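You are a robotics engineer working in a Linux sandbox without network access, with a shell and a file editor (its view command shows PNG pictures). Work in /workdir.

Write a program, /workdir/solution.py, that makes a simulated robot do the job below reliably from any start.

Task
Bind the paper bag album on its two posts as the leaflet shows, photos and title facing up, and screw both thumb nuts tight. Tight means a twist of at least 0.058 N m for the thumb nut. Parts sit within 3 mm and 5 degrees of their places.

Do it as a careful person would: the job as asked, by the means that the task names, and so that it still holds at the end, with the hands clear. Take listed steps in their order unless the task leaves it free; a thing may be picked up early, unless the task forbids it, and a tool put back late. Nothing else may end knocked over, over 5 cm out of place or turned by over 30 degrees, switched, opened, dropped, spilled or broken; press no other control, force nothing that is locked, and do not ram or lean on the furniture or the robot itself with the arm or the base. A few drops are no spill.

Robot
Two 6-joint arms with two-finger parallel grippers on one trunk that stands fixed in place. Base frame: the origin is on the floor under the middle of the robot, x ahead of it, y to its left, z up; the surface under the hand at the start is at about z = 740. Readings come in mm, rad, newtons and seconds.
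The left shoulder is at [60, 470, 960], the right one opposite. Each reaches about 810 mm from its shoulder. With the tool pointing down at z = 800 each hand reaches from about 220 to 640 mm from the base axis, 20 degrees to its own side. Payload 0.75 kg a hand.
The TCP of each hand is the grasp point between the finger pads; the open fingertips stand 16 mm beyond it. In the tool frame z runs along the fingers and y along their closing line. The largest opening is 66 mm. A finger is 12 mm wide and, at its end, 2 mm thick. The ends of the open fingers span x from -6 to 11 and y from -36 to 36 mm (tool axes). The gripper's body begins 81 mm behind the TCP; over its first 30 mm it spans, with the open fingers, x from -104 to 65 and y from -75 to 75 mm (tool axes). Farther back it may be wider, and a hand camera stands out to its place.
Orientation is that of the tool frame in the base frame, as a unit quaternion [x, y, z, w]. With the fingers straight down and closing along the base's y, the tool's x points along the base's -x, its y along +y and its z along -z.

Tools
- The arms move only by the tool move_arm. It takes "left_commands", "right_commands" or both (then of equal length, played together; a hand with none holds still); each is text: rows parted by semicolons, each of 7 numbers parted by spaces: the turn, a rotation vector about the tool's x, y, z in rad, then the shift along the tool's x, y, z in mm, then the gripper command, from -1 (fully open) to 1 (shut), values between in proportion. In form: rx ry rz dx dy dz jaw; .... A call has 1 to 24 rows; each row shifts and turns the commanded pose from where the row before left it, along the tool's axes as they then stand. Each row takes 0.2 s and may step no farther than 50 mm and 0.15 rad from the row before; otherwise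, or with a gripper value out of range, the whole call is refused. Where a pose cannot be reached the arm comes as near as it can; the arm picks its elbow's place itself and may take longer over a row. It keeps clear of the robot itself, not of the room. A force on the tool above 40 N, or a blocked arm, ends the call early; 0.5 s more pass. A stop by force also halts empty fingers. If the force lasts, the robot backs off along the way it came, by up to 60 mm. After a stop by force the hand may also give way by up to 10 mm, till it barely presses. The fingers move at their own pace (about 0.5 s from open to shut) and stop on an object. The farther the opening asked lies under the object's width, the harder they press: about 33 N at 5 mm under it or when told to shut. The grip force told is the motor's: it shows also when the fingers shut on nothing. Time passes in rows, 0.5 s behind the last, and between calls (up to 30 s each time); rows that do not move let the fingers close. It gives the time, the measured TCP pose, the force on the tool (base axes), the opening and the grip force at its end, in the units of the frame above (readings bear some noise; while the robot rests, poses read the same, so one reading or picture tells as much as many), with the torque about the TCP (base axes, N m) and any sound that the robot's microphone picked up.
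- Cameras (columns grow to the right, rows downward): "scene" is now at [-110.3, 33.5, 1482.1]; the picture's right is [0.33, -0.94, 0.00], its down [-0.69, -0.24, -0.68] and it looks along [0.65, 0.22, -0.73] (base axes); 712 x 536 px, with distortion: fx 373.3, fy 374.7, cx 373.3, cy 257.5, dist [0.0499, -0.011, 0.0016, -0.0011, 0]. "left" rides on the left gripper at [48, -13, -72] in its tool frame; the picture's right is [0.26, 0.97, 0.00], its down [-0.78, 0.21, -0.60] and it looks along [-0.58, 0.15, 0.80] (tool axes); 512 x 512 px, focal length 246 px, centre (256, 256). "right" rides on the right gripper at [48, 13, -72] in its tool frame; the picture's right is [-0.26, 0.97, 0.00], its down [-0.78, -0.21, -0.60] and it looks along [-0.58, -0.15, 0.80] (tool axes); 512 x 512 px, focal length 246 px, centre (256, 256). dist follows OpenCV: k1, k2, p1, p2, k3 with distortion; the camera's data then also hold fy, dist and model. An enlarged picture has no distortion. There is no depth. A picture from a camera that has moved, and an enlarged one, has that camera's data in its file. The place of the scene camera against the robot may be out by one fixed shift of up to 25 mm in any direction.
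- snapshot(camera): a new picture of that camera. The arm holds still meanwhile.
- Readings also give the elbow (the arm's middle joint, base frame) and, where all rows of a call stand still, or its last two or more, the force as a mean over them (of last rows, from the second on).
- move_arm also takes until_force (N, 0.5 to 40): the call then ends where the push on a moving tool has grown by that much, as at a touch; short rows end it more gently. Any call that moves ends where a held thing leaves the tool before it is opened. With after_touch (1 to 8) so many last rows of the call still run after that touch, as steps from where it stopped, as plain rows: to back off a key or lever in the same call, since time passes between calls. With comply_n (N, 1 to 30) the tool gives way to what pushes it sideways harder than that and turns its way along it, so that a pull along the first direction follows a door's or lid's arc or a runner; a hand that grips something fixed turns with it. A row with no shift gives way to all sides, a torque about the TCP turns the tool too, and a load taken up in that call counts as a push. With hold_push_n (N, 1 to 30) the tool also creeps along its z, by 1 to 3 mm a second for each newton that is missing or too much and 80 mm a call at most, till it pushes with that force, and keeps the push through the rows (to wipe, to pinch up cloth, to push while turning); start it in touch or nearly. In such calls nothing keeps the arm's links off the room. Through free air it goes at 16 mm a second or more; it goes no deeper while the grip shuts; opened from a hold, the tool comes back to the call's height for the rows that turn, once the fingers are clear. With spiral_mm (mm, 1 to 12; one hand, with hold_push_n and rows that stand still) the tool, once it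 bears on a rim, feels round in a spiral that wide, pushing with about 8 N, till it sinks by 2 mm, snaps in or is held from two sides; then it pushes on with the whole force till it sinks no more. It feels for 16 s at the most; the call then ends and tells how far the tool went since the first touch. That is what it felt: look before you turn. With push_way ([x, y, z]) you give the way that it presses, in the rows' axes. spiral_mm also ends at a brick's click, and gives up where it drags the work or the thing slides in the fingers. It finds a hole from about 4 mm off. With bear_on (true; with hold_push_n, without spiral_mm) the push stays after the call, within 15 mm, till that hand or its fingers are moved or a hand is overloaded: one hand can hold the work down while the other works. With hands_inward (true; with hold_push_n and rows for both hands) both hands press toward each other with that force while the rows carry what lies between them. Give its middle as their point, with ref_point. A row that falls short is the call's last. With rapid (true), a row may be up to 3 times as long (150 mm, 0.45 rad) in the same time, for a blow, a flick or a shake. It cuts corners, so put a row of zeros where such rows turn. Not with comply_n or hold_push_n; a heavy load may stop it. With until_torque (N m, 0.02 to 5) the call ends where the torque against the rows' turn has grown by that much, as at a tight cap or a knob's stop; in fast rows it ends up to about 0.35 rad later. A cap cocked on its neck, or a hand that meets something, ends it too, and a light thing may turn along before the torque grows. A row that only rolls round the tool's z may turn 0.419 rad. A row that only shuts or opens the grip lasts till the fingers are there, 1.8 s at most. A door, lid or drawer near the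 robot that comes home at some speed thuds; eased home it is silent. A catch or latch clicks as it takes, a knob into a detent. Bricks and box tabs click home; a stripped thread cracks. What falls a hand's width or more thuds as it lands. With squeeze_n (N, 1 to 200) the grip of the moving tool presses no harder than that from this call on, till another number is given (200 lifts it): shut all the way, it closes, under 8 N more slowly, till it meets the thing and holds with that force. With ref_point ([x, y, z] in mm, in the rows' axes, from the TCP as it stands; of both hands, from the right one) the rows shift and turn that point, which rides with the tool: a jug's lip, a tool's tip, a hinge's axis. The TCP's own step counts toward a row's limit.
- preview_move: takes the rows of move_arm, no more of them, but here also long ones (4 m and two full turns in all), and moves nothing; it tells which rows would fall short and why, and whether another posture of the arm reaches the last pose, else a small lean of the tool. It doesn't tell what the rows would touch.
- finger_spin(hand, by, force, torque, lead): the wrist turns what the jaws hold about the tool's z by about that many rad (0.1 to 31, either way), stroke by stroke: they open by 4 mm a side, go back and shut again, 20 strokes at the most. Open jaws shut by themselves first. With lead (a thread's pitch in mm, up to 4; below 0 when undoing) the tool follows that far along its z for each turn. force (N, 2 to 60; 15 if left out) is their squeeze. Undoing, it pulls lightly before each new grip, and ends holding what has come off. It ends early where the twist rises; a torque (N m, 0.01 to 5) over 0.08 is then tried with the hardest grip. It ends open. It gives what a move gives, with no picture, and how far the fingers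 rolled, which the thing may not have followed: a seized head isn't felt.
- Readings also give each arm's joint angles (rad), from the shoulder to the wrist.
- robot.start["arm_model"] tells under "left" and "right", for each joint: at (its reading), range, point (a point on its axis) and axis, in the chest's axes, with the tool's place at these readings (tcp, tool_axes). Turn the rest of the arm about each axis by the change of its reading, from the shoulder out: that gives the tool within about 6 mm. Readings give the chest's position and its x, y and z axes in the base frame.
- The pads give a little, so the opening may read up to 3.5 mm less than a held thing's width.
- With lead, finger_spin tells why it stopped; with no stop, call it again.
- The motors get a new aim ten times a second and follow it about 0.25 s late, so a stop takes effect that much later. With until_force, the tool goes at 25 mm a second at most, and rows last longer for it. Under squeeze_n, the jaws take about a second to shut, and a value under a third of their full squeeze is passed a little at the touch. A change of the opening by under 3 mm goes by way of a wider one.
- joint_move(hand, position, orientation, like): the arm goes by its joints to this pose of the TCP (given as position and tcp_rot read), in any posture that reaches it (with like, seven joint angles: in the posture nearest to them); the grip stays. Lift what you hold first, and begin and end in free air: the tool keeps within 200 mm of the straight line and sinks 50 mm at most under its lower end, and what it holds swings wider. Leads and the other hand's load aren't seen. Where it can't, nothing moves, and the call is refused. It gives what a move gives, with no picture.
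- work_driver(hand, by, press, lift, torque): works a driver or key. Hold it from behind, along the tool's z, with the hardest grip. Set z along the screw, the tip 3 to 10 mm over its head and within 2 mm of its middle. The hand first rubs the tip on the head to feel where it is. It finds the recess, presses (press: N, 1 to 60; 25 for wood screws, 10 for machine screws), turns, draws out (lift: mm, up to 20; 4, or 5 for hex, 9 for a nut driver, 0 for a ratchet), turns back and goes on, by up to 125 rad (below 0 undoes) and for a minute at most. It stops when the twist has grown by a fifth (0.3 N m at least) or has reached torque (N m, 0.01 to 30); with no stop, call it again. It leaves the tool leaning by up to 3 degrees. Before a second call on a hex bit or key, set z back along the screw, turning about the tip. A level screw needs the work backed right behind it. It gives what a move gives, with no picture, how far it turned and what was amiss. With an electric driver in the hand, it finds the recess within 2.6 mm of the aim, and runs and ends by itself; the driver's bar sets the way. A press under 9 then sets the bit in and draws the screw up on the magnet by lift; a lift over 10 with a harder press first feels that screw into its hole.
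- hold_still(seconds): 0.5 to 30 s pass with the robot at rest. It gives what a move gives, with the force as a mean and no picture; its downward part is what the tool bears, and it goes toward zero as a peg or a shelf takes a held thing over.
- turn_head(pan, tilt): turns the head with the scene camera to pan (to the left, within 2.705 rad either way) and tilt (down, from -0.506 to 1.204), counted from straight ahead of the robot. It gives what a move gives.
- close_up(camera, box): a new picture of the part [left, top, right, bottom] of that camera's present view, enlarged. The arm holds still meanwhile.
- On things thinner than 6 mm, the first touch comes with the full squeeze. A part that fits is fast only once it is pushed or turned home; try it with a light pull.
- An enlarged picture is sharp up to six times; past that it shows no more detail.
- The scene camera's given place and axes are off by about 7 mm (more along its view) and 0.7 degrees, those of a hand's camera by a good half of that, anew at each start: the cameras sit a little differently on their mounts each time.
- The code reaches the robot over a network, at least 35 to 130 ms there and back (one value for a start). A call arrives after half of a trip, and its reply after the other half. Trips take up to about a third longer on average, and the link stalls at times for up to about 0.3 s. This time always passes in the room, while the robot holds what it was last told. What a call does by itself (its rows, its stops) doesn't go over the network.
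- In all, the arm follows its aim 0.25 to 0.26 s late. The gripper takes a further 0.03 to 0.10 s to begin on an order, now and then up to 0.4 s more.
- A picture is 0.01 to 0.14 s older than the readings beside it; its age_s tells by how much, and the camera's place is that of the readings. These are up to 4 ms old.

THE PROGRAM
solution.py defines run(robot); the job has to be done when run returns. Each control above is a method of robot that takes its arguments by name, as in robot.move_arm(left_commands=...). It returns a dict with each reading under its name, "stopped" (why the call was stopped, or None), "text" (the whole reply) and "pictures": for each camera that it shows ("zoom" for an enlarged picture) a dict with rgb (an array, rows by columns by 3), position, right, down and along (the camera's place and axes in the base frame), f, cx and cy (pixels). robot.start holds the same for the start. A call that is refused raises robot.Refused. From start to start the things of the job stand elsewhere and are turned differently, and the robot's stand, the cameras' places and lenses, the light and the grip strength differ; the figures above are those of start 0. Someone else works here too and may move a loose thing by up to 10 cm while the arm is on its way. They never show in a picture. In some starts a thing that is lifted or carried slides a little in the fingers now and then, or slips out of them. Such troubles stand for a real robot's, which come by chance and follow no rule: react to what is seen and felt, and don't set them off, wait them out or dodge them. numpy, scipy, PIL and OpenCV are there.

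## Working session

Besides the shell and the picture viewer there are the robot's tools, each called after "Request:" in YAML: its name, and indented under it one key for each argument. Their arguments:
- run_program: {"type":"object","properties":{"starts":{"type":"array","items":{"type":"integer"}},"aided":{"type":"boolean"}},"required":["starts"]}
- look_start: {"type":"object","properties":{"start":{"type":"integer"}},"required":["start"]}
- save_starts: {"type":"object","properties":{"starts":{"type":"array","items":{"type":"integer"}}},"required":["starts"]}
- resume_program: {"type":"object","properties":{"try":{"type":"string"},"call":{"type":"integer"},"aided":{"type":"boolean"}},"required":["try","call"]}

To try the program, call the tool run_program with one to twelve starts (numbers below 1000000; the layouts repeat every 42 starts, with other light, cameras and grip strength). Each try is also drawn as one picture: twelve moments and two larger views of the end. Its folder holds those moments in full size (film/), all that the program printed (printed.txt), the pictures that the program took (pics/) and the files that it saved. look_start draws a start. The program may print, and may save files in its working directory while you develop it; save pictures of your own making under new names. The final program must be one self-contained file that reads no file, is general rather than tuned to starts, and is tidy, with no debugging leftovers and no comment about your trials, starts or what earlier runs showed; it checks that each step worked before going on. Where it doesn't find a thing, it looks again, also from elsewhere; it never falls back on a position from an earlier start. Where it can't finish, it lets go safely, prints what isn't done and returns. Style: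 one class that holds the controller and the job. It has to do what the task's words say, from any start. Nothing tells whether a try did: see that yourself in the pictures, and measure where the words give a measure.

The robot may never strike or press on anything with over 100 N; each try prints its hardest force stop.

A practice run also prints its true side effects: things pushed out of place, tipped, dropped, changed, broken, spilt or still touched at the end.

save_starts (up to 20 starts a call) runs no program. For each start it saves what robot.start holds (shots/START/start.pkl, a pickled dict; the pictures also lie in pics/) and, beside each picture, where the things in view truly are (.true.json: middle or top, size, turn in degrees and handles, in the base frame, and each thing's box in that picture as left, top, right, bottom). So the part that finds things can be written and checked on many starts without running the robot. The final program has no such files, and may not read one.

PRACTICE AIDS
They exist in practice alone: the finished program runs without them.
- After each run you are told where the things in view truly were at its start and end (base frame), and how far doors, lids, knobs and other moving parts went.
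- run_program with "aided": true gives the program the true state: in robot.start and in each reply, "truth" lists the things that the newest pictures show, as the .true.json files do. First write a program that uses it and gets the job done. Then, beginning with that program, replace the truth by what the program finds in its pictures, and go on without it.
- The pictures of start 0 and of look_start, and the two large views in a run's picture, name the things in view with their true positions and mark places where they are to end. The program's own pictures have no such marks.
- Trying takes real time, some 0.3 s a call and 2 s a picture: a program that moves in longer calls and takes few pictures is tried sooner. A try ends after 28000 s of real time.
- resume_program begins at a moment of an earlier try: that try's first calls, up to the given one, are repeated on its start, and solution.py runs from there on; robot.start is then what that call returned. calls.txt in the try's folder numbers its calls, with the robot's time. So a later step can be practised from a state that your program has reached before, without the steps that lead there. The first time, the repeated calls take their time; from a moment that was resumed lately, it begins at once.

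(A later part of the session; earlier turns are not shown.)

```bash
cd /workdir; cat src/00_head* src/05_init* src/10_arm*
```

```text
"""Binds a paper bag album on its two posts with a two-armed robot.

All places are in mm in the board's frame: x and y from the middle of the
cutting board, z as in the robot's base frame.
"""
from types import SimpleNamespace

import cv2
import numpy as np
from scipy.spatial.transform import Rotation

X, Y, Z = np.eye(3)
DOWN = np.diag([-1.0, 1.0, -1.0])

# The arms.
UPPER_ARM, FOREARM, HAND = np.array([59.55, 0.0, 300.0]), 300.0, 199.7
JOINT_LOW = np.array([-3.0, -1.7, 0.42, -2.98, 0.25, -2.98])
JOINT_HIGH = np.array([3.0, 1.21, 2.9, 2.98, 2.12, 2.98])
OPENING = 66.0

# What is estimated for each arm: joint offsets, sag under weight, the camera's seat,
# the board's place and turn, and small joint offsets that hold only nearby.
OFFSET, SAG, SEAT, SEAT_TURN = slice(0, 6), slice(6, 10), slice(10, 13), slice(13, 16)
ORIGIN, YAW, NEARBY = slice(16, 19), 19, slice(20, 26)
SPREAD = np.r_[0.016, 0.008, 0.01, 0.04, 0.025, 0.045, [0.002] * 4, [4.0] * 3, [0.006] * 3,
               15.0, 15.0, 1.0, 0.01, [0.0009] * 6]
NUDGES = np.vstack([np.zeros(26), np.diag(SPREAD) * 1e-3])

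# The board and the grid printed on it, whose lines stray a little from their pitch.
TABLE, MAT, BOARD = 740.0, 758.0, np.array([165.0, 345.0])
PITCH, GRID = 25.4, np.array([0.0, 12.7])
STRAY = np.zeros((2, 41))
STRAY[0, 14:27] = [-.18, .03, .03, .08, -.13, .13, .15, .14, -.02, .19, -.18, -.18, -.36]
STRAY[1, 7:33] = [-.07, .12, -.33, -.22, -.02, .2, -.13, .02, .24, .46, -.14, .01, .21,
                  -.16, -.34, .06, -.31, -.09, -.21, .11, -.03, .17, -.07, .16, .01, .21]
#CONST

Trouble = RuntimeError


def turn(vector):
    """Rotation matrices from rotation vectors."""
    vector = np.array(vector, float)
    return Rotation.from_rotvec(vector.reshape(-1, 3)).as_matrix().reshape(*vector.shape, 3)


def turn_of(matrix):
    """Rotation vectors from rotation matrices."""
    matrix = np.array(matrix)
    return Rotation.from_matrix(matrix.reshape(-1, 3, 3)).as_rotvec().reshape(matrix.shape[:-1])


def about(axis, angle):
    """Rotation matrices about a unit axis, for an angle or an array of angles."""
    k = np.cross(np.eye(3), axis)
    angle = np.asarray(angle, float)[..., None, None]
    return np.eye(3) + np.sin(angle) * k + (1 - np.cos(angle)) * (k @ k)


def norm(vector):
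    return np.linalg.norm(vector, axis=-1)


def unit(vector):
    return vector / norm(vector)[..., None]


def apply(matrix, vector):
    return np.einsum('...ij,...j->...i', matrix, vector)


def lattice(*axes):
    """All combinations of the given values, one to a row."""
    return np.stack(np.meshgrid(*axes, indexing='ij'), -1).reshape(-1, len(axes)).astype(float)


def project(view, points):
    local = (np.asarray(points, float) - view.p) @ view.R
    return local[..., :2] / np.maximum(local[..., 2:], 1e-3) * view.f + view.c


def rays(view, pixels):
    flat = (np.asarray(pixels, float) - view.c) / view.f
    return np.concatenate([flat, np.ones_like(flat[..., :1])], -1) @ view.R.T


def at_height(view, pixels, z):
    """Where the rays through these pixels meet a level plane."""
    way = rays(view, pixels)
    return view.p + way * ((z - view.p[2]) / np.minimum(way[..., 2:], -1e-6))


def in_view(view, points, margin=0):
    pixels = project(view, points)
    size = np.array(view.rgb.shape[1::-1])
    ahead = (np.asarray(points) - view.p) @ view.R[:, 2] > 5
    return ahead & (pixels > margin).all(-1) & (pixels < size - 1 - margin).all(-1)


def flatten(view, image, corner, across, down, size, how=cv2.INTER_LINEAR):
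    """The picture as it lies on a plane: pixel (i, j) shows corner + i * across + j * down."""
    lens = np.array([[view.f, 0, view.c[0]], [0, view.f, view.c[1]], [0, 0, 1]])
    matrix = lens @ view.R.T @ np.stack([across, down, np.asarray(corner) - view.p], 1)
    return cv2.warpPerspective(image, matrix, tuple(int(n) for n in size), flags=how | cv2.WARP_INVERSE_MAP)


def changed(thing, **values):
    return SimpleNamespace(**{**vars(thing), **values})


def shrunk(view, factor):
    """The same view with a coarser picture."""
    rgb = cv2.resize(view.rgb, None, fx=1 / factor, fy=1 / factor, interpolation=cv2.INTER_AREA)
    return changed(view, rgb=rgb, f=view.f / factor, c=(view.c + 0.5) / factor - 0.5, edges=None)
#FUNC
# What is fixed on the board: the rack's slots, the nest's outline and the two rails.
SLOTS, RACK, NEST = (-118.0, -60.0, -2.0, 56.0, 117.0), -235.0, ((-26, 106), (-72, 72))
ALBUM, RAILS, RAIL_ENDS = ((-18, 98), (-64, 64)), (8.0, 102.0), (141, 330)
BRACKETS = {'left brackets': (40, 74), 'right brackets': (-74, -40)}
#FUNC
def standing(slot):
    """A box round the sheet in a slot of the rack."""
    return block((SLOTS[slot] - 5, SLOTS[slot] + 5), (RACK - 57, RACK + 57), 886 if slot == 4 else 880)
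class Part:
    def __init__(self, robot):
        self.robot, self.now = robot, robot.start
        self.left, self.right = self.arms = self.new_arm('left'), self.new_arm('right')
        self.things, self.loose, self.top, self.caution = {}, {}, 807.0, 1.0
        self.head, self.slots, self.drawn, self.numbers = None, None, None, iter(range(10 ** 6))
        self.chance, self.misses = np.random.default_rng(0), 0
        self.posts = np.array([[5.0, 52.0, TIPS], [75.0, 52.0, TIPS]])

    def furnish(self, origin):
        """Enters what stands at a fixed place on and round the board."""
        self.things.update(table=block((-900, 900), (-1200, 1200), TABLE), board=box([0, 0, MAT - 20], [*BOARD, 20]),
                           stand=block((-900, 178 - origin[0]), (-1200, 1200), 835), nest=block(*NEST, 803),
                           stack=block(*ALBUM, self.top), **{name: block((-27, 107), y, 811) for name, y in BRACKETS.items()})
        heights = (TABLE, 752, 768, 790, 815, 845, 885, 940, 1010)
        for i, (foot, top) in enumerate(zip(heights, heights[1:])):
            self.things['leaflet%d' % i] = block((209 + 0.56 * (foot - TABLE), 600), (-420, 420), top)
        for i, (post, x) in enumerate(zip(self.posts, RAILS)):
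            self.things['post%d' % i] = box(post - 25 * Z, [3, 3, 25])
            self.things['rail%d' % i] = block((x - 4, x + 4), RAIL_ENDS, 768)
        for i, x in enumerate(SLOTS):
            self.things['slot%d' % i] = block((x - 11, x + 11), (RACK - 63, RACK + 63), 777)
            self.things['sheet%d' % i] = standing(i)
class Part:
    # ------------------------------------------------------------------ the arms

    def new_arm(self, name):
        start = self.robot.start
        arm = SimpleNamespace(
            name=name, side=-1.0 if name == 'left' else 1.0,
            shoulder=np.array(start['arm_model'][name]['point'][1]) + np.round(start['chest position']),
            state=np.zeros(26), usual=np.zeros(26), doubt=np.eye(26), misfit=0.0, looks=[], tips=None,
            aim=None, calls=0, trim=np.zeros((2, 6)), jaw=-1.0, held=None, gripped=0.0, best_score=0.0)
        arm.state[SAG] = arm.usual[SAG] = [0.002, 0.002, 0.001, 0.001]
        _, _, tcp, axes = self.chain(arm, self.joints(arm))
        view = self.view_of(start['pictures'][name])
        arm.camera = changed(view, p=(view.p - tcp) @ axes, R=axes.T @ view.R, mat_tint=np.zeros(2))
        return arm

    def call(self, control, **arguments):
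        reply = getattr(self.robot, control)(**arguments)
        if 'left_position' in reply:
            self.now = reply
        return reply

    @staticmethod
    def chain(arm, q):
        """Elbow, wrist, TCP and tool axes of the ideal arm, in the base frame."""
        q = np.asarray(q)
        waist = about(Z, arm.side * q[..., 0])
        elbow = arm.shoulder + waist @ about(Y, q[..., 1]) @ UPPER_ARM
        fore = waist @ about(Y, q[..., 1] + q[..., 2])
        wrist = elbow + FOREARM * fore[..., 2]
        axes = fore @ about(Z, arm.side * q[..., 3]) @ about(Y, q[..., 4]) @ about(Z, arm.side * q[..., 5])
        return elbow, wrist, wrist + HAND * axes[..., 2], axes

    @staticmethod
    def unchain(arm, tcp, axes):
        """Joint angles of the ideal arm for poses in the base frame; out of reach it is stretched."""
        wrist = tcp - HAND * axes[..., 2] - arm.shoulder
        upper, crook = norm(UPPER_ARM), np.arctan2(UPPER_ARM[0], UPPER_ARM[2])
        heading = np.arctan2(wrist[..., 1], wrist[..., 0])
        bend = np.arccos(np.clip((norm(wrist) ** 2 - upper ** 2 - FOREARM ** 2) / (2 * upper * FOREARM), -1, 1))
        lean = (np.arctan2(norm(wrist[..., :2]), wrist[..., 2])
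                - np.arctan2(FOREARM * np.sin(bend), upper + FOREARM * np.cos(bend)))
        rest = about(Y, -lean - bend) @ about(Z, -heading) @ axes
        return np.stack([arm.side * heading, lean - crook, bend + crook,
                         arm.side * np.arctan2(rest[..., 1, 2], rest[..., 0, 2]),
                         np.arccos(np.clip(rest[..., 2, 2], -1, 1)),
                         arm.side * np.arctan2(rest[..., 2, 1], -rest[..., 2, 0])], -1)

    @staticmethod
    def weights(arm, q):
        """How hard gravity turns the shoulder, the elbow and the first two wrist joints; about 1 at most."""
        fore = q[..., 1] + q[..., 2]
        pitch = np.sin(fore) * np.cos(q[..., 4]) * np.cos(q[..., 3]) + np.cos(fore) * np.sin(q[..., 4])
        hand = np.sin(fore) * np.cos(q[..., 4]) + np.cos(fore) * np.sin(q[..., 4]) * np.cos(q[..., 3])
        elbow = 0.8 * np.sin(fore) + 0.2 * hand
        return np.stack([0.6 * np.sin(q[..., 1] + 0.2) + 0.4 * elbow, elbow,
                         -np.sin(fore) * np.sin(q[..., 4]) * np.sin(q[..., 3]), pitch], -1)

    def joints(self, arm):
        """The joint readings, refined by the finer reading of the TCP's place."""
        q = np.array(self.now[arm.name + '_joint angles'])[[0, 1, 3, 4, 5, 6]]
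        tcp = self.chain(arm, q + np.vstack([np.zeros(6), 1e-5 * np.eye(6)]))[2]
        slope = (tcp[1:] - tcp[0]).T / 1e-5
        miss = self.now[arm.name + '_position'] - tcp[0]
        return q + slope.T @ np.linalg.solve(slope @ slope.T + 300.0 ** 2 * np.eye(3), miss)

    def bending(self, arm, q, state):
        """What the true joint angles have beyond those that are read."""
        extra = state[..., OFFSET] + state[..., NEARBY] + 0 * q
        extra[..., 1:5] += state[..., SAG] * self.weights(arm, q)
        return extra

    def links(self, arm, q, state=None):
        """The true elbow, wrist, TCP and tool axes at these readings, in the board's frame."""
        state = arm.state if state is None else state
        *points, axes = self.chain(arm, q + self.bending(arm, q, state))
        back = about(Z, -state[..., YAW])
        return [apply(back, point - state[..., ORIGIN]) for point in points] + [back @ axes]

    def pose(self, arm, q=None):
        return self.links(arm, self.joints(arm) if q is None else q)[2:]

    def solve(self, arm, tcp, axes):
        """The readings at which the tool truly has these poses."""
        forth = about(Z, arm.state[YAW])
        q = self.unchain(arm, apply(forth, np.asarray(tcp, float)) + arm.state[ORIGIN], forth @ axes)
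        return q - self.bending(arm, q - arm.state[OFFSET], arm.state)

    def lag(self, arm, q, way):
        """How far each joint comes to rest from its command, by the way it last moved; 0 for one at ease."""
        weight = np.r_[0.0, self.weights(arm, q), 0.0]
        sag = np.array([0, 28, 9, 8, 5, 0]) * weight + [0, 6, 0, 0, 0, 0]
        band = np.array([3.1, 7, 7, 2, 4.3, 3.3]) + np.array([0, 18, 2, 2, 0, 0]) * abs(weight)
        return (sag - way * band) / 1000 + arm.trim.mean(0) + way * (arm.trim[0] - arm.trim[1]) / 2

    def take_up(self, arm):
        """Commands the pose where the arm stands, so that its command is known again."""
        q = self.joints(arm)
        arm.aim, arm.calls = q - self.lag(arm, q, 0), 0
        _, _, tcp, axes = self.chain(arm, arm.aim)
        try:
            self.call('joint_move', hand=arm.name, position=tcp.tolist(),
                      orientation=Rotation.from_matrix(axes).as_quat().tolist(), like=np.insert(arm.aim, 2, 0).tolist())
        except self.robot.Refused:
            arm.aim = q

    def send(self, arm, aims, jaws=None, **options):
        """Plays joint commands as rows of the tool; tells whether all of them were played."""
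        jaws = [arm.jaw] * len(aims) if jaws is None else jaws
        rows, last = [], arm.aim
        for aim, jaw in zip(aims, jaws):
            _, _, ends, axes = self.chain(arm, np.array([last, aim]))
            count = int(max(norm(ends[1] - ends[0]) / 47, norm(turn_of(axes[0].T @ axes[1])) / 0.14)) + 1
            steps = np.linspace(last, aim, count + 1)
            _, _, tcp, axes = self.chain(arm, steps)
            for i in range(count):
                row = [*turn_of(axes[i].T @ axes[i + 1]), *((tcp[i + 1] - tcp[i]) @ axes[i]), jaw]
                rows.append((' '.join('%.6f' % value for value in row), steps[i + 1], jaw))
            last = aim
        for first in range(0, len(rows), 24):
            some = rows[first:first + 24]
            reply = self.call('move_arm', **{arm.name + '_commands': ';'.join(row[0] for row in some)}, **options)
            (_, arm.aim, arm.jaw), arm.calls = some[-1], arm.calls + 1
            short = reply['stopped'] or 'out of reach' in reply['text']
            if short:
                self.take_up(arm)
            if arm.held is not None and self.width(arm) < 0.4 * arm.gripped:
                arm.held = None
                raise Trouble('a part slipped out of the %s hand' % arm.name)
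            if short:
                return False
        return True

    def follow(self, arm, path, pace=1.0, jaw=None, learn=True, **options):
        """Moves along finely spaced joint readings, leading each joint by its lag."""
        path = np.vstack([self.joints(arm), path])
        _, _, tcp, axes = self.chain(arm, path)
        cost = np.max([norm(np.diff(tcp, axis=0)) / 35, abs(np.diff(path, axis=0)).max(1) / 0.14,
                       norm(turn_of(axes[:-1].transpose(0, 2, 1) @ axes[1:])) / 0.11], 0)
        cost = np.r_[0, np.cumsum(cost + 1e-9)] / pace
        count = int(cost[-1]) + 1
        shares = np.r_[0.4, np.ones(count - 1), 0.4] if count > 1 else np.ones(1)
        marks = np.cumsum(shares) / shares.sum() * cost[-1]
        points = np.stack([np.interp(marks, cost, joint) for joint in path.T], 1)
        aims, last, way = [], path[0], np.zeros(6)
        for point in points:
            moves = abs(point - last) > 4e-4
            way, last = np.where(moves, np.sign(point - last), way), np.where(moves, point, last)
            aims.append(point - self.lag(arm, point, way))
        done = self.send(arm, aims, None if jaw is None else [jaw] * len(aims), **options)
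        if done and learn:
            miss = np.clip(self.joints(arm) - points[-1], -0.015, 0.015) * abs(way)
            arm.trim[(way < 0).astype(int), np.arange(6)] += np.array([0.2, 0.3, 0.15, 0.1, 0.1, 0.1]) * miss
            arm.trim = np.clip(arm.trim, -0.02, 0.02)
        return done

    def line(self, arm, start, end, count=24):
        """Joint readings along the straight way between two poses."""
        share = np.linspace(0, 1, count + 1)[1:, None]
        axes = start[1] @ turn(share * turn_of(start[1].T @ end[1]))
        return self.solve(arm, start[0] + share * (np.asarray(end[0]) - start[0]), axes)

    def glide(self, arm, tcp, axes=None, **options):
        start = self.pose(arm)
        return self.follow(arm, self.line(arm, start, (tcp, start[1] if axes is None else axes)), **options)

    def slopes(self, arm, point):
        """The joints, a point that rides with the tool, the tool's axes, and how both follow each joint."""
        q = self.joints(arm)
        places, frames = self.pose(arm, q + np.vstack([np.zeros(6), 1e-5 * np.eye(6)]))
        places = places + frames @ point
        return q, places[0], frames[0], np.hstack([places[1:] - places[0], turn_of(frames[1:] @ frames[0].T)]).T / 1e-5

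    def settle(self, arm, goal, axes, point, within=0.7, above=(-1.0, 1.0), slant=(0.025, 0.025, 0.012), tries=6):
        """Brings a point that rides with the tool to where the shoulder alone would lower it onto a goal.

        It ends between the given heights above the goal; what is left of the error sideways is given back.
        """
        for attempt in range(tries + 1):
            q, place, now, slope = self.slopes(arm, point)
            fall, height = slope[:3, 1] / slope[2, 1], place[2] - goal[2]
            aside, skew = goal + height * fall - place, turn_of(axes @ now.T)
            square, level = (abs(skew) < slant).all(), above[0] < height < above[1]
            if norm(aside) < within and square and level or attempt == tries:
                return norm(aside)
            if square:
                step = np.r_[np.linalg.solve(slope[:3, :3], aside), np.zeros(3)]
            else:
                step = np.linalg.solve(slope, np.r_[aside, skew])
            landing = height + slope[2] @ step - slope[2, 1] * step[1]
            step[1] = 0 if above[0] < landing < above[1] else (np.mean(above) - landing) / slope[2, 1]
            step[[0, 2]] *= norm(slope[:2, [0, 2]].T) * abs(step[[0, 2]]) > 0.55 * within
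            self.follow(arm, [q + step])

    def sink(self, arm, point, depth, rows=3, **options):
        """Lowers the tool by the shoulder alone, which leaves the other joints where they stick."""
        q, _, _, slope = self.slopes(arm, point)
        step = -depth / slope[2, 1] * np.eye(6)[1]
        return self.send(arm, np.linspace(q, q + step, rows + 1)[1:] - self.lag(arm, q, np.sign(step)), **options)

    def set_jaws(self, arm, width, rows=3, **options):
        self.send(arm, [arm.aim] * rows, [1 - 2 * width / OPENING] * rows, **options)
        return self.now[arm.name + '_grip_width']
```

```bash
cd /workdir; cat src/30_plan* src/50_grip* 
```

```text
# A finger's outline: its z, its two ends along x, and its inner and outer face beyond the pad.
FINGER = np.array([[16, 0, 7, 0, 2], [8, -3, 9, 0, 6], [0, -6, 11, 0, 10], [-10, -10, 12, 1, 15],
                   [-22, -15, 14, 2, 21], [-34, -20, 16, 3, 26], [-46, -26, 23, 4, 29],
                   [-57, -31, 28, 5, 29], [-76, -24, 18, 6, 29]], float)
# The rest of the hand as boxes in the tool's frame: rail, camera, motor, bracket and wrist.
BODY = np.array([[-22, 17, -75, 75, -108, -78], [39, 65, -23, 23, -97, -73], [-40, 12, -23, 23, -136, -88],
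                 [-116, -40, -22, 22, -142, -97], [-24, 24, -26, 26, -200, -136]], float)
# Half sizes of the boxes, from the floor up, round the mount of an arm.
MOUNT = ((100, 100, 900), (62, 62, 1005))
PARKED = np.array([-0.05, -0.15, 1.6, 0.0, 1.5, 0.0])
#FUNC
def box(middle, half, yaw=0.0):
    return np.r_[middle, half, yaw]


def block(x, y, top):
    """An upright box that stands on the floor."""
    return box([np.mean(x), np.mean(y), top / 2], [np.ptp(x) / 2, np.ptp(y) / 2, top / 2])


def distances(points, boxes):
    """The distance from each point to the nearest box, right up to 80 mm; negative inside."""
    points = np.asarray(points, np.float32)
    least = np.full(points.shape[:-1], 1e3, np.float32)
    boxes, flat = np.array(boxes, np.float32).reshape(-1, 7), points.reshape(-1, 3)
    span = np.where(boxes[:, 6:] == 0, boxes[:, 3:6], norm(boxes[:, 3:6])[:, None]) + 80
    near = ((boxes[:, :3] + span > flat.min(0, initial=1e4)) & (boxes[:, :3] - span < flat.max(0, initial=-1e4))).all(1)
    for x, y, z, half_x, half_y, half_z, yaw in boxes[near]:
        dx, dy, cos, sin = points[..., 0] - x, points[..., 1] - y, np.cos(yaw), np.sin(yaw)
        a, b = abs(cos * dx + sin * dy) - half_x, abs(cos * dy - sin * dx) - half_y
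        c = abs(points[..., 2] - z) - half_z
        outside = np.sqrt(np.maximum(a, 0) ** 2 + np.maximum(b, 0) ** 2 + np.maximum(c, 0) ** 2)
        least = np.minimum(least, outside + np.minimum(np.maximum(np.maximum(a, b), c), 0))
    return least


def rim(thing):
    """Points along the upper edges of a box and down its corners."""
    x, y, z, half_x, half_y, half_z, _ = thing
    points = lattice(*[np.linspace(-half, half, int(half / 7) + 2) for half in (half_x, half_y)], -18 * np.arange(5))
    sides = (abs(points[:, :2]) > [half_x - 1, half_y - 1]).sum(1)
    return points[sides + (points[:, 2] == 0) > 1] + [x, y, z + half_z]


def boxes_of(ranges):
    ranges = np.reshape(ranges, (-1, 3, 2))
    return np.c_[ranges.mean(2), np.ptp(ranges, axis=2) / 2, np.zeros(len(ranges))]


def frame(along, closing):
    """Tool axes from the way the fingers point and the line on which they close."""
    along = unit(np.asarray(along, float))
    across = unit(np.cross(closing, along))
    return np.stack([across, np.cross(along, across), along + 0 * across], -1)
class Part:
    # ------------------------------------------------------------ free ways

    @staticmethod
    def finger_points(opening):
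        side = [[x, opening / 2 + y, z] for z, *ends in FINGER for x in ends[:2] for y in ends[2:]]
        return np.array([side, np.array(side) * [1, -1, 1]])

    def hand_points(self, arm, opening):
        """Points on the hand and its load in the tool's frame, each with the room it needs."""
        fingers = self.finger_points(opening).reshape(-1, 3)
        body = [lattice(*[np.linspace(low, high, int((high - low) / 32) + 2) for low, high in part.reshape(3, 2)])
                for part in BODY]
        load = np.zeros((0, 3)) if arm.held is None else arm.held.middle + corners(arm.held.kind) @ arm.held.axes.T
        points = np.vstack([fingers, *body, load])
        room = self.caution * np.clip(-0.05 * points[:, 2], 0, 6)
        room[len(points) - len(load):] = 0
        return points, room

    def obstacles(self, without=()):
        boxes = {**self.things, **{name: bounds(thing) for name, thing in self.loose.items()}}
        return [value for name, value in boxes.items() if name not in without]

    def other(self, arm):
        return self.right if arm is self.left else self.left

    def shoulder(self, arm):
        return (arm.shoulder - arm.state[ORIGIN]) @ about(Z, arm.state[YAW])

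    def arm_spheres(self, arm, q):
        """Middles and radii of spheres round an arm's links."""
        elbow, wrist, _, _ = self.links(arm, q)
        middles = [elbow + share * (self.shoulder(arm) - elbow) for share in (0.5, 0.25, 0)]
        middles += [elbow + share * (wrist - elbow) for share in np.linspace(0.15, 1, 7)]
        return np.stack(middles, -2), np.array([55] * 3 + [45] * 7)

    def room_to_mate(self, mate, q, points):
        """How far these points are from the other arm, its hand and its load."""
        middles, radii = self.arm_spheres(mate, q)
        room = distances(points, np.c_[middles, np.outer(radii, [0.8] * 3), 0 * radii])
        tcp, axes = self.pose(mate, q)
        points = (points - tcp) @ axes
        if mate.held is not None:
            load = box([0, -50, 0], [50, 58, 0]) if mate.held.kind == 'sheet' else box([0, 0, 0], [55, 0, 0])
            room = np.minimum(room, distances((points - mate.held.middle) @ mate.held.axes, load))
        return np.minimum(room, distances(points, boxes_of([*BODY, [-30, 28, -62, 62, -80, -30], [-18, 16, -55, 55, -30, 16]])))

    def clearance(self, arm, q, opening=None, without=(), mate_at=None):
        """The room that the arm has to spare at each of these postures; very low beyond its joints' ends."""
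        q, mate = np.atleast_2d(q), self.other(arm)
        spare = np.full(len(q), -1e3)
        valid = ((q > JOINT_LOW) & (q < JOINT_HIGH)).all(1)
        if not valid.any():
            return spare
        opening = (1 - arm.jaw) * OPENING / 2 if opening is None else opening
        hand, room = self.hand_points(arm, opening)
        tcp, axes = self.pose(arm, q[valid])
        hand = tcp[:, None] + hand @ axes.transpose(0, 2, 1)
        middles, radii = self.arm_spheres(arm, q[valid])
        points, room = np.concatenate([hand, middles], 1), np.r_[room, radii]
        mounts = [box(self.shoulder(each) * [1, 1, 0], half) for each in self.arms for half in MOUNT]
        free = [distances(points, self.obstacles(without)) - room, distances(hand, mounts) - 10,
                self.room_to_mate(mate, self.joints(mate) if mate_at is None else mate_at, points) - room - 20]
        if arm.held is not None:
            free += [norm(hand - middles[:, i, None]) - 60 for i in range(3)]
        rims = np.vstack([np.zeros(3)] + [rim(thing) for name, thing in self.things.items()
                                          if name not in without and thing[3:5].max() < 80 and thing[2] + thing[5] > 800])
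        rims = rims[((rims > hand.min((0, 1)) - 30) & (rims < hand.max((0, 1)) + 30)).all(1)]
        roots = [[-24, 20, *np.sort([side * (opening / 2 + 4), side * (opening / 2 + 27)]), -76, -40] for side in (-1, 1)]
        free.append(distances((rims - tcp[:, None]) @ axes, boxes_of([*BODY, *roots])) - 3 * self.caution)
        spare[valid] = np.hstack(free).min(1)
        return spare

    @staticmethod
    def between(*postures):
        return np.vstack([np.linspace(a, b, int(abs(b - a).max() / 0.03) + 2)[1:]
                          for a, b in zip(postures, postures[1:])])

    def route(self, arm, goal):
        """Joint readings along a free way to this posture, or None."""
        ends = np.clip([self.joints(arm), goal], JOINT_LOW + 0.002, JOINT_HIGH - 0.002)
        spare, places = self.clearance(arm, ends), self.pose(arm, ends)[0]
        slack = np.minimum(spare - 1, 0.6 * spare)

        def advance(a, b):
            """The postures from a toward b, as far as they are free."""
            path = self.between(a, b)
            needed = np.minimum(slack + 0.12 * norm(self.pose(arm, path)[0][:, None] - places), 15).min(1)
            free = np.cumprod(self.clearance(arm, path) > needed)
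            return path[:free.sum()], free.all()

        chance, scale = self.chance, np.array([1, 1, 1, 0.4, 0.4, 0.3])
        trees, order = [[[ends[0]]], [[ends[1]]]], None
        for attempt in range(1000):
            side = attempt % 2
            tcp, axes = self.pose(arm, trees[side][chance.integers(len(trees[side]))][-1])
            if attempt == 0:
                target = ends[0]
            elif attempt % 8 in (3, 4):
                target = trees[side][-1][-1] - 0.4 * chance.random() * np.eye(6)[1]
            elif attempt % 4 < 2 or attempt < 8:
                target = self.solve(arm, tcp + 70 * Z * chance.random() - 60 * axes[:, 2] * chance.random()
                                    + chance.normal(0, min(attempt, 30), 3), axes)
            else:
                target = ends[0] + chance.random() * (ends[1] - ends[0]) + chance.normal(-0.3 * np.eye(6)[1], 0.2 / scale)
            reached = []
            for tree in (trees[side], trees[1 - side]):
                branch = min(tree, key=lambda way: norm((way[-1] - target) * scale))
                path, whole = advance(branch[-1], target)
                if len(path) < 3 and not whole:
                    break
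                target = target if whole else path[-2]
                tree.append(branch + [target])
                reached.append(whole)
            if reached[1:] == [True]:
                order = trees[0][-1] + trees[1][-1][-2::-1]
                break
        if order is None:
            return None
        short = [0]
        while short[-1] < len(order) - 1:
            short.append(next((i for i in range(len(order) - 1, short[-1] + 1, -1)
                               if advance(order[short[-1]], order[i])[1]), short[-1] + 1))
        return self.between(*[order[i] for i in short])

    def travel(self, arm, goal, pace=1.0):
        """Goes to a posture by a free way."""
        if arm.calls > 25:
            self.take_up(arm)
        path = self.route(arm, goal)
        if path is None:
            raise Trouble('no free way for the %s arm' % arm.name)
        if not self.follow(arm, path, pace):
            raise Trouble('the %s arm was stopped on its way' % arm.name)

    def park(self, arm):
        if abs(self.joints(arm) - PARKED).max() > 0.08:
            self.travel(arm, PARKED)

    def unhidden(self, arm, pixels, opening):
        """Which pixels of a hand's picture are neither off its edge nor on its fingers."""
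        mask = np.zeros((512, 512), np.uint8)
        camera = changed(arm.camera, p=arm.camera.p + arm.state[SEAT])
        for finger in self.finger_points(opening):
            cv2.fillConvexPoly(mask, cv2.convexHull(np.round(project(camera, finger[:-4])).astype(np.int32)), 1)
        mask[[0, -1]] = mask[:, [0, -1]] = 1
        room = cv2.distanceTransform(1 - mask, cv2.DIST_L2, 3)
        u, v = np.moveaxis(np.clip(pixels, 0, 511).astype(int), -1, 0)
        return room[v, u]

    def viewpoint(self, arm, points, distance, toward=Z, leeway=0.6, without=()):
        """A posture from which the hand's camera sees these points, from about the given side."""
        points = np.asarray(points, float)
        middle, chance, count = points.mean(0), self.chance, 6000
        side = unit(toward + chance.normal(0, leeway / 2, (count, 3)) * chance.random((count, 1)))
        span = distance * chance.uniform(0.95, 1.4, count)
        sight = unit(rays(arm.camera, chance.uniform([150, 60], [362, 360], (count, 2))))
        axes = frame(-side, chance.normal(size=(count, 3))) @ frame(sight, Y).transpose(0, 2, 1)
        eye = middle + side * span[:, None]
        q = self.solve(arm, eye - axes @ (arm.camera.p + arm.state[SEAT]), axes)
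        local = (points - eye[:, None]) @ axes @ arm.camera.R
        room = self.unhidden(arm, local[..., :2] / np.maximum(local[..., 2:], 1) * arm.camera.f + arm.camera.c,
                             (1 - arm.jaw) * OPENING / 2).min(1)
        cost = (4 * norm(side - toward) / leeway + 3 * span / distance - np.minimum(room, 40) / 20
                + 0.4 * norm((q - self.joints(arm)) * [1, 1, 1, 0.5, 0.5, 0.5]))
        good = np.nonzero((room > 12) & ((q > JOINT_LOW + 0.1) & (q < JOINT_HIGH - 0.1)).all(1))[0]
        good = good[np.argsort(cost[good])][:300]
        lines = points[:, None] + np.linspace(0.08, 1, 30)[:, None] * (eye[good, None, None] - points[:, None])
        open_view = distances(lines, self.obstacles(without)) > 0
        good = good[open_view.all((1, 2)) & (self.clearance(arm, q[good]) > 15)]
        return q[good[0]] if len(good) else None

    def calibrate(self, arm):
        """Looks at the mat from a few sides, to learn how the arm truly stands."""
        spot = np.array([-70, 150, MAT] if arm is self.left else [-60, -115, MAT])
        views = []
        self.set_jaws(arm, OPENING, 1)
        for x, y, distance, aside in ((0, 0, 260, 0), (-0.5, 0, 180, 0), (0, 0.5, 180, 0), (0, 0.3, 320, 80),
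                                      (-0.4, 0.4, 240, 60), (0.2, 0, 200, 110), (-0.3, 0, 330, 30)):
            posture = self.viewpoint(arm, [spot + aside * arm.side * Y], distance if arm.looks else max(distance, 260),
                                     unit(np.array([x, -y * arm.side, 1])), 0.7)
            if posture is not None:
                self.travel(arm, posture)
                views.append(self.look(arm))
            if len(arm.looks) > 2 and len(views) > 2:
                self.see_fingers(arm, views)
            if len(arm.looks) > 3 and arm.tips is not None:
                return
        if len(arm.looks) < 2:
            raise Trouble('the %s camera did not see the mat' % arm.name)
# Half sizes. A strip's and a nut's own frame lies in its middle, z up, a strip's x along it.
STRIP, NUT = np.array([55.0, 8.0, 2.0]), np.array([9.0, 9.0, 6.5])
#FUNC
def part(kind, middle, axes=np.eye(3)):
    return SimpleNamespace(kind=kind, middle=np.array(middle, float), axes=axes)


def bounds(thing):
    """An upright box round a strip or a nut."""
    if thing.kind == 'nut':
        return box(thing.middle, [9, 9, 9 - 2.5 * thing.axes[2, 2] ** 8])
    return box(thing.middle, STRIP + 55 * abs(thing.axes[2, 0]) * Z, np.arctan2(thing.axes[1, 0], thing.axes[0, 0]))
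class Part:
    # -------------------------------------------------------- choosing a grip

    def grips(self, kind, shut):
        """Ways to hold a strip or a nut: its middle and axes in the tool's frame, how awkward each is,
        and how much more so for setting it on the posts, when the camera has to see it well.

        The thing may lie askew between the open fingers; it turns straight as they shut.
        """
        pad = np.array([3.5, 0, 16])
        if kind == 'strip':
            tilt, skew, along = lattice(np.radians([-48, -40, -32, -24, -16, -8, 0, 8, 16, 24, 30, 35, 39]),
                                        np.arange(-3, 4) * 0.3, np.arange(-48, 49, 8)).T
            askew = skew * (not shut)
            axes = about(Y, -tilt) @ about(X, np.pi) @ about(Z, askew)
            up = axes[..., 2]
            middle = pad - (3.5 * abs(up[:, :1]) - 2) * up - along[:, None] * axes[..., 0]
            awkward = abs(tilt) * 2 + abs(skew) * 15 * (1 + 2 * self.misses) + (along / 30) ** 2
            seen = np.all([in_view(arm.camera, holes(part(kind, middle, axes)), 22) for arm in self.arms], (0, 2))
            blind = np.where(seen & (tilt > -0.45) & (abs(along) < 41), abs(tilt - 0.35) * 5, np.inf)
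            opening = 23 + 8 * abs(askew) + 18 * askew ** 2
        else:
            tilts = np.r_[-54, -51, -45, -40, -35, -30:-8:3, -5, 0, 10, 20, 25, 30, 36, 39]
            tilts = np.r_[tilts, (tilts + 360) % 360 - 180, -110, -90, -70, 70, 90, 110]
            tilt, skew, aside = lattice(np.radians(tilts), np.arange(-2, 3) * 0.19, [-2.5, 0, 2.5]).T
            askew = skew * (not shut)
            axes = about(Y, -tilt) @ about(X, np.pi + askew)
            middle = pad - np.outer(3.5 - 23 * askew ** 2, Z) + np.outer(aside, X)
            awkward = abs(tilt) + abs(skew) * 20 + abs(aside)
            blind = np.where((abs(tilt - 0.45) < 0.3) & (skew == 0), abs(tilt - 0.55) * 9, np.inf)
            opening = np.full(len(tilt), 25.0)
        return SimpleNamespace(middle=middle, axes=axes, awkward=awkward, blind=blind, skew=skew, opening=opening)

    def reach_cost(self, arm, tcp, axes, opening, without=()):
        """How awkward these tool poses are, with the way down to them; infinite where they can't be had."""
        shape, tcp, axes = tcp.shape[:-1], tcp.reshape(-1, 3), axes.reshape(-1, 3, 3)
        low, high = self.solve(arm, tcp + 1.5 * Z, axes), self.solve(arm, tcp + 35 * Z, axes)
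        margin = np.minimum(np.minimum(low, high) - JOINT_LOW, JOINT_HIGH - np.maximum(low, high))
        cost = (np.maximum(1 - margin / [0.3, 0.3, 0.6, 0.4, 0.3, 0.4], 0) ** 2).sum(1) * 8
        good = np.nonzero((margin > [0.1, 0.02, 0.1, 0.1, 0.1, 0.1]).all(1))[0]
        for q, room in ((low, 0), (high, 3)):
            good = good[self.clearance(arm, q[good], opening, without, mate_at=PARKED) > room]
        return np.where(np.isin(np.arange(len(cost)), good), cost, np.inf).reshape(shape)

    def ways_to_hold(self, thing, grips, without):
        """For each arm and grip, the cost of holding a thing that lies so, and the best of its like poses."""
        first, count = thing.axes, 2 if thing.kind == 'strip' else 36
        if thing.kind == 'nut' and abs(first[2, 2]) < 0.97:
            first, count = frame(first[:, 2], np.cross(Z, first[:, 2])), 2
        alike = first @ about(Z, np.arange(count) * 2 * np.pi / count)
        tool = alike @ grips.axes.transpose(0, 2, 1)[:, None]
        tcp = thing.middle - apply(tool, grips.middle[:, None])
        cost = np.full((2, *tcp.shape[:2]), np.inf)
        for opening in np.unique(grips.opening):
            some = grips.opening == opening
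            cost[:, some] = [self.reach_cost(arm, tcp[some], tool[some], opening, without) for arm in self.arms]
        return cost.min(-1), alike[cost.argmin(-1)]

    def resting_places(self, thing, name=None):
        """Poses on the free mat in which a loose thing may be put down to be gripped anew."""
        others = self.obstacles(['board', 'table', name])
        spots = lattice(np.arange(-130, 131, 20), np.arange(-130, 311, 20), [MAT + 2])
        room = distances(spots, others)
        chosen = []
        for spot in spots[np.argsort(-room)][:(room > 30).sum()]:
            if all(norm(spot - other) > 75 for other in chosen):
                chosen.append(spot)
        for x, y, _ in chosen[:7]:
            if thing.kind == 'nut':
                yield part('nut', [x, y, MAT + NUT[2]], about(X, np.pi * (thing.axes[2, 2] < -0.9)))
            for yaw in np.arange(8) * np.pi / 8:
                line = [x, y, MAT + STRIP[2]] + np.linspace(-55, 55, 13)[:, None] * about(Z, yaw)[:, 0]
                if thing.kind == 'nut':
                    yield part('nut', [x, y, MAT + NUT[0]], about(Z, 2 * yaw) @ about(Y, np.pi / 2))
                elif distances(line, others).min() > 20 and (abs(line[:, :2]) < BOARD).all():
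                    yield part('strip', line[6], about(Z, yaw))

    def plan_carry(self, name, goal, halts, direct=True):
        """The first leg of the best way to bring a loose thing to a goal pose, with halts to change the grip."""
        thing = self.loose[name]
        wide, shut = self.grips(thing.kind, False), self.grips(thing.kind, True)
        take, taken = self.ways_to_hold(thing, wide, [name])
        give, given = self.ways_to_hold(goal, shut, [name, 'post0', 'post1'])
        take = take + shut.awkward + 2 * max(self.misses - 1, 0) * self.chance.random(take.shape)
        give = give + shut.blind
        some, stops = np.arange(take.shape[1]), [(goal, give, given)]
        total, which = take + give, np.zeros(take.shape, int)
        if halts and np.isfinite(take.min()) and (total.min() > 10 or not direct):
            some = np.unique([np.argsort(cost, axis=1)[:, :10] for cost in (take, give + shut.awkward)])
            if thing.kind == 'nut' and thing.axes[2, 2] < 0.9:
                some = np.union1d(some, np.nonzero(shut.skew == 0)[0])
            grips = SimpleNamespace(**{key: values[some] for key, values in vars(shut).items()})
            take, taken, stops = take[:, some], taken[:, some], [(goal, give[:, some], given[:, some])]
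            stops += [(place, *self.ways_to_hold(place, grips, [name])) for place in self.resting_places(thing, name)]
            hold = np.array([cost for _, cost, _ in stops])
            rest = np.r_[0, np.full(len(stops) - 1, np.inf)][:, None, None]
            for _ in range(halts):
                rest[1:, 0, 0] = 7 + (hold[1:] + grips.awkward + (hold + rest).min(0)).min((1, 2))
            rest[0] = 0 if direct else np.inf
            total, which = take + (hold + rest).min(0), (hold + rest).argmin(0)
        side, grip = np.unravel_index(total.argmin(), total.shape)
        (place, _, placed), index = stops[which[side, grip]], some[grip]
        return SimpleNamespace(cost=total.min(), name=name, arm=self.arms[side], final=place is goal,
                               opening=wide.opening[index], wide=part(thing.kind, wide.middle[index], wide.axes[index]),
                               shut=part(thing.kind, shut.middle[index], shut.axes[index]),
                               taken=changed(thing, axes=taken[side, grip]), placed=changed(place, axes=placed[side, grip]))
```

```bash
cd /workdir; cat src/60_hold* src/70_sheets* src/75_loose*
```

```text
PAD = np.array([3.5, 0.0, 12.0])
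# How far a held part may be from where it is thought to be: along its own axes, then about them.
SLACK = {'sheet': np.array([3, 3, 0.8, 0.025, 0.025, 0.1]), 'strip': np.array([4, 0.5, 0.8, 0.04, 0.07, 0.02])}
#FUNC
def tool_for(thing, held):
    """The tool's pose that gives a held thing this pose."""
    axes = thing.axes @ held.axes.T
    return thing.middle - axes @ held.middle, axes


def corners(kind):
    """Points on a part's outline, in its own frame."""
    if kind == 'sheet':
        return lattice(np.linspace(-58, 58, 7), np.linspace(-115, 11, 7), [-3, 3])
    return lattice(np.linspace(-55, 55, 8), [-8, 8], [-2]) if kind == 'strip' else lattice([-7, 7], [-7, 7], [-6, 6])
class Part:
    # ------------------------------------------------------------ held things

    def carried(self, arm):
        """The pose of what the hand holds."""
        tcp, axes = self.pose(arm)
        return part(arm.held.kind, tcp + axes @ arm.held.middle, axes @ arm.held.axes)

    def attach(self, arm, thing):
        """Notes that the hand holds a thing that has this pose now."""
        tcp, axes = self.pose(arm)
        arm.held = part(thing.kind, (thing.middle - tcp) @ axes, axes.T @ thing.axes)

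    def width(self, arm):
        return self.now[arm.name + '_grip_width']

    def grasp(self, arm, force):
        """Shuts the fingers and gives the width of what they hold."""
        arm.gripped = self.set_jaws(arm, 0, 1, squeeze_n=force)
        return arm.gripped

    def ungrasp(self, arm, width):
        arm.held = None
        self.set_jaws(arm, width, 1)

    def fix_load(self, arm, eye, reach=8):
        """Finds how the held sheet or strip lies in the fingers, by the camera of the given arm."""
        thing, (tcp, axes) = self.carried(arm), self.pose(arm)
        pivot, tries, found = tcp + axes @ PAD, [(reach, 1, 0), (22, 3, 0)], []
        if thing.kind == 'sheet':
            tries[1:] = [(45, 3, swing) for swing in (0, 0.4, -0.4, 0.8, -0.8)]
        for reach, slack, swing in tries:
            swung = about(thing.axes[:, 2], swing)
            guess = part(thing.kind, pivot + swung @ (thing.middle - pivot), swung @ thing.axes)
            found.append(self.see_holes(self.zoom(eye, holes(guess), reach + 5), guess, pivot, SLACK[thing.kind] * slack, reach))
            if found[-1][1] > 0.42:
                break
        seen, fit = max(found, key=lambda each: each[1])
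        if fit < 0.33:
            raise Trouble('the holes of the held %s were not seen' % thing.kind)
        self.attach(arm, seen)

    def can_give(self, arm, goal):
        """Whether the hand, as it holds its load, has room to bring it to a pose on the posts."""
        posture = self.solve(arm, *tool_for(goal, arm.held))
        return self.clearance(arm, posture, without=('post0', 'post1', 'stack'))[0] > -8

    def seat(self, kind, z, tilt=0.0):
        """The pose of a sheet or a strip with its holes round the posts."""
        along = self.posts[1] - self.posts[0]
        return part(kind, [*self.posts.mean(0)[:2], z], about(Z, np.arctan2(along[1], along[0])) @ about(X, -tilt))

    def align(self, arm, goal, **limits):
        return self.settle(arm, goal.middle, goal.axes @ arm.held.axes.T, arm.held.middle, **limits)

    def lower(self, arm, z):
        """Lowers the held part's middle to a height by the shoulder."""
        return self.sink(arm, arm.held.middle, self.carried(arm).middle[2] - z)
#FUNC
class Part:
    # ------------------------------------------------------- pages and cover

    def plan_sheet(self, slot):
        """A sheet as it stands in the rack, and how the right hand holds it best: by its free corner."""
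        arm, cover = self.right, slot == 4
        sheet = part('sheet', [SLOTS[slot], RACK, 770 if cover else 767], np.stack([Y, -Z, -X], 1))
        slant, side = lattice(np.radians(np.arange(45, 81, 2.5)), [1, -1]).T
        axes = frame(np.outer(np.sin(slant), Y) - np.outer(np.cos(slant), Z), np.outer(side, X))
        tcp = sheet.middle + [0, -45 if cover else -42, 103 if cover else 100] + 0 * axes[..., 2]
        grips = [part('sheet', (sheet.middle - p) @ R, R.T @ sheet.axes) for p, R in zip(tcp, axes)]
        seat = self.seat('sheet', TIPS - 4, 0.12)
        over, turned = map(np.array, zip(*[tool_for(seat, grip) for grip in grips]))
        costs = [self.reach_cost(arm, tcp, axes, 28, ['sheet%d' % slot]), self.reach_cost(arm, over, turned, 12, ['stack']),
                 self.reach_cost(arm, over - 40 * turned[..., 2], turned, 12)]
        cost = np.convolve(np.minimum(costs, 30).sum(0), [0.03, 0, 1, 0, 0.03], 'same') + 6 * abs(slant - 1.05) - side
        return sheet, grips[cost.argmin()]

    def watch_posts(self):
        """Sets the left camera over the posts, measures them and tells what lies uppermost between them."""
        points = np.vstack([self.posts + [0, 6, 0], self.posts + [0, -26, 24]])
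        if self.left.jaw > -1:
            self.set_jaws(self.left, OPENING, 1)
        for distance, leeway in ((165, 0.3), (200, 0.8), (140, 0.6)):
            posture = self.viewpoint(self.left, points, distance, unit(Z + 0.25 * Y), leeway, ('post0', 'post1'))
            if posture is not None:
                self.travel(self.left, posture)
                self.look(self.left)
                uppermost = self.fix_posts(self.left)
                if uppermost:
                    return uppermost
        raise Trouble('the posts were not seen')

    def fix_posts(self, eye):
        view = self.zoom(eye, self.posts, 14)
        posts, fit = self.see_posts(view, 4)
        if fit < 0.25:
            return None
        self.posts = posts
        beside = posts[:, None] + lattice([-14, -10, -7, 7, 10, 14], [-3, 0, 3], [self.top + 2 - TIPS])
        tints = cv2.remap(tint_of(view), project(view, beside).astype(np.float32), None, cv2.INTER_LINEAR)
        kinds = np.where(tints[..., 1] < -0.3, 'page', np.where(tints[..., 0] > 0.17, 'cover', 'strip'))
        near, far = [max(('page', 'cover', 'strip'), key=lambda kind: (each == kind).sum()) for each in kinds]
        return near if near == far else 'askew'

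    def draw_sheet(self, slot):
        """Takes a sheet out of the rack."""
        if 'sheet%d' % slot not in self.things:
            raise Trouble('a sheet was lost on its way')
        arm, (sheet, grip), self.drawn = self.right, self.plan_sheet(slot), slot
        tcp, axes = tool_for(sheet, grip)
        self.set_jaws(arm, 30, 1)
        self.travel(arm, self.solve(arm, tcp - 50 * axes[:, 2], axes))
        self.look(arm)
        self.glide(arm, tcp, axes, pace=0.5)
        self.settle(arm, tcp, axes, np.zeros(3), 1.2, (-2, 2), tries=2)
        if not 0.8 < self.grasp(arm, 200) < 11:
            raise Trouble('no sheet was gripped')
        del self.things['sheet%d' % slot]
        self.attach(arm, sheet)
        self.glide(arm, tcp + 30 * Z, axes, pace=0.3)
        self.glide(arm, tcp + (50 if slot == 4 else 140) * Z, axes, pace=0.7)

    def thread(self, arm, eye, tilt):
        """Brings the holes of the held part over the posts and onto them."""
        kind = arm.held.kind
        for attempt in range(5):
            goal = self.seat(kind, TIPS + 1, tilt)
            if not self.can_give(arm, goal):
                raise Trouble('the %s has slid too far in the fingers' % kind)
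            self.align(arm, goal, within=2.5, above=(5, 12), tries=3)
            self.fix_load(arm, eye)
            self.align(arm, goal, within=0.7, above=(2.5, 11))
            self.lower(arm, TIPS - 2)
            self.glide(arm, *tool_for(self.seat(kind, TIPS - 5, tilt), arm.held), pace=0.1, learn=False)
            self.fix_load(arm, eye)
            miss = holes(self.carried(arm)) - self.posts
            if (norm(miss[:, :2]) < 3.5).all() and (miss[:, 2] < 1).all():
                return
            self.glide(arm, *tool_for(self.seat(kind, TIPS + 8, tilt), arm.held), pace=0.2, learn=False)
        raise Trouble('the holes did not go onto the posts')

    def add_layer(self):
        self.top += 4
        self.things['stack'] = block(*ALBUM, self.top + 3)

    def return_sheet(self):
        """Stands the held sheet back in its slot."""
        arm = self.right
        tcp, axes = tool_for(self.plan_sheet(self.drawn)[0], arm.held)
        self.travel(arm, self.solve(arm, tcp + 45 * Z, axes))
        self.look(arm)
        self.settle(arm, tcp + 25 * Z, axes, np.zeros(3), 0.8, (-2, 5))
        self.glide(arm, tcp + 2 * Z, axes, pace=0.2)
        self.ungrasp(arm, 30)
        self.glide(arm, tcp - 50 * axes[:, 2], axes, pace=0.4)
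        self.things['sheet%d' % self.drawn] = standing(self.drawn)

    def bind_sheet(self, number, again):
        arm, slot, (kind, tilt) = self.right, self.slots[number], ('cover', 0.15) if number == 4 else ('page', 0.1)
        if (again or not number) and self.watch_posts() == kind:
            return self.add_layer()
        if arm.held is not None and not self.can_give(arm, self.seat('sheet', TIPS + 1, tilt)):
            self.return_sheet()
        if arm.held is None:
            self.draw_sheet(slot)
        tcp, axes = tool_for(self.seat('sheet', TIPS + 24, tilt), arm.held)
        self.travel(arm, self.solve(arm, tcp - 14 * Y, axes))
        self.look(self.left)
        self.fix_load(arm, self.left, 25)
        self.thread(arm, self.left, tilt)
        self.ungrasp(arm, 14)
        tcp, axes = self.pose(arm)
        self.glide(arm, tcp - 42 * axes[:, 2], axes, pace=0.4)
        if self.fix_posts(self.left) != kind:
            raise Trouble('the %s does not lie on the posts' % kind)
        self.add_layer()
#FUNC
class Part:
    # ----------------------------------------------------------- loose things

    def choose(self, names, goal, direct=True):
        """The plan for the one of these loose things that is easiest to bring to a goal, if need be by a tight way."""
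        for halts, self.caution, dearest in ((0, 1.0, 10), (2, 1.0, 1e3), (2, 0.2, 1e3), (2, -0.6, 1e3))[not direct:]:
            plans = [self.plan_carry(name, goal, halts, direct) for name in names]
            self.caution, plan = 1.0, min(plans, key=lambda plan: plan.cost, default=None)
            if plan is not None and plan.cost < dearest:
                return plan
        return None

    def approach(self, plan):
        """Brings the open hand over a loose thing and looks whether it still lies there."""
        arm, strip = plan.arm, plan.taken.kind == 'strip'
        self.park(self.other(arm))
        self.set_jaws(arm, plan.opening, 1)
        tcp, axes = tool_for(plan.taken, plan.wide)
        self.travel(arm, self.solve(arm, tcp + 35 * Z, axes))
        self.look(arm)
        view = self.zoom(arm, self.outline_of(self.eye(arm), plan.taken)[:, 0], 12)
        seen, fit, share = self.see_loose(view, plan.taken, 5 if strip else 3, 0.06 * strip, [plan.name])
        if share < 0.3:
            return True
        plan.taken = seen
        if strip:
            return fit > 0.45 and self.is_white(view, seen)
        return fit > 0.28 and (norm(at_height(view, self.brass(view), seen.middle[2]) - seen.middle) < 10).any()

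    def take(self, plan):
        """Grips a loose thing and lifts it; tells whether it is held."""
        arm, thing, point = plan.arm, plan.taken, plan.wide.middle
        tcp, axes = tool_for(thing, plan.wide)

        def height():
            return self.slopes(arm, point)[1][2] - thing.middle[2]

        self.glide(arm, tcp + 16 * Z, axes, pace=0.4)
        if height() < 28:
            self.settle(arm, thing.middle + 16 * Z, axes, point, 1.5, (-4, 4), tries=2)
            self.glide(arm, tcp + 2 * Z, axes, pace=0.2)
        if height() < 12:
            self.settle(arm, thing.middle, axes, point, 1.5, (0, 6), (0.04, 0.04, 0.03), tries=2)
            self.sink(arm, point, height() + (thing.kind == 'strip'))
        if height() > 8 or not 12 < self.grasp(arm, 14) < (17.3 if thing.kind == 'strip' else 23):
            self.release(arm, plan.opening)
            return False
        self.attach(arm, thing)
        middle = plan.shut.middle + (arm.held.middle - point) * [1, 0, 1]
        arm.held = part(thing.kind, middle, arm.held.axes @ plan.wide.axes.T @ plan.shut.axes)
        self.glide(arm, tcp + (35 if tcp[2] < 800 else max(880 - tcp[2], 25)) * Z, axes, pace=0.4)
        return True

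    def release(self, arm, width):
        """Opens the fingers and lifts them clear."""
        self.ungrasp(arm, width)
        tcp, _ = self.pose(arm)
        self.glide(arm, tcp + (35 if tcp[2] < 800 else max(890 - tcp[2], 25)) * Z, pace=0.5)

    def put_down(self, arm, place):
        tcp, axes = tool_for(place, arm.held)
        self.travel(arm, self.solve(arm, tcp + 35 * Z, axes))
        self.look(arm)
        self.glide(arm, tcp + 3 * Z, axes, pace=0.3)
        self.lower(arm, place.middle[2] - 0.5)
        self.release(arm, 26)

    def put_aside(self, arm):
        """Lays the held strip or nut on the free mat, wherever that is handiest."""
        grip = SimpleNamespace(middle=arm.held.middle[None], axes=arm.held.axes[None], opening=np.array([26.0]))
        found, side, held, arm.held = [], int(arm is self.right), arm.held, None
        for place in self.resting_places(changed(held, axes=DOWN @ held.axes)):
            cost, axes = self.ways_to_hold(changed(place, middle=place.middle + 2 * Z), grip, [])
            found.append((cost[side, 0], changed(place, axes=axes[side, 0])))
        arm.held, (cost, place) = held, min(found, key=lambda each: each[0])
        if not np.isfinite(cost):
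            raise Trouble('there is no place to put a %s down' % held.kind)
        self.put_down(arm, place)

    def carry(self, plan):
        """Takes a loose thing and, if the plan is only a first leg, puts it down again; tells whether it is held."""
        self.misses += 1
        try:
            taken = self.approach(plan) and self.take(plan)
        finally:
            del self.loose[plan.name]
        self.misses *= not taken
        if taken and not plan.final:
            self.put_down(plan.arm, plan.placed)
        return plan.arm.held is not None

    def fetch(self, goal, needed):
        """Takes a strip or a nut in a grip that suits the goal; gives the arm and the pose to give the thing there."""
        for attempt in range(8):
            if attempt or len(self.known(goal.kind)) < needed:
                self.search(goal.kind, needed)
            names = self.known(goal.kind)
            plan = self.choose([name for name in names if self.loose[name].middle[2] > 800] or names, goal)
            if plan is None:
                raise Trouble('no loose %s was found within reach' % goal.kind)
            if self.carry(plan):
                return plan.arm, plan.placed
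        raise Trouble('no %s could be taken' % goal.kind)

    def free_nuts(self, again):
        """Moves to the open mat any nut that the grown album would put out of reach."""
        goal = part('nut', [*self.posts[1, :2], STARTED])
        for _ in range(4):
            self.search('nut', 2)
            stack, self.things['stack'] = self.things['stack'], block(*ALBUM, 846)
            hemmed = [name for name in self.known('nut')
                      if self.loose[name].middle[0] > NEST[0][1] and self.plan_carry(name, goal, 2).cost > 14]
            self.things['stack'] = stack
            plan = self.choose(hemmed, goal, direct=False)
            if plan is None:
                return
            self.carry(plan)

    def bind_strip(self, needed, again):
        if again and self.watch_posts() == 'strip':
            return self.add_layer()
        arm, placed = self.fetch(self.seat('strip', TIPS - 4), needed)
        if placed.axes[0, 0] < 0:
            arm.held.axes = arm.held.axes @ about(Z, np.pi)
        self.travel(arm, self.solve(arm, *tool_for(self.seat('strip', TIPS + 16), arm.held)))
        self.look(arm)
        self.thread(arm, arm, 0)
        self.glide(arm, *tool_for(self.seat('strip', min(self.top + 8, TIPS - 6)), arm.held), pace=0.25, learn=False)
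        self.release(arm, 24)
        if arm is self.right:
            self.park(arm)
        if self.watch_posts() != 'strip':
            raise Trouble('a strip does not lie on the posts')
        self.add_layer()
```

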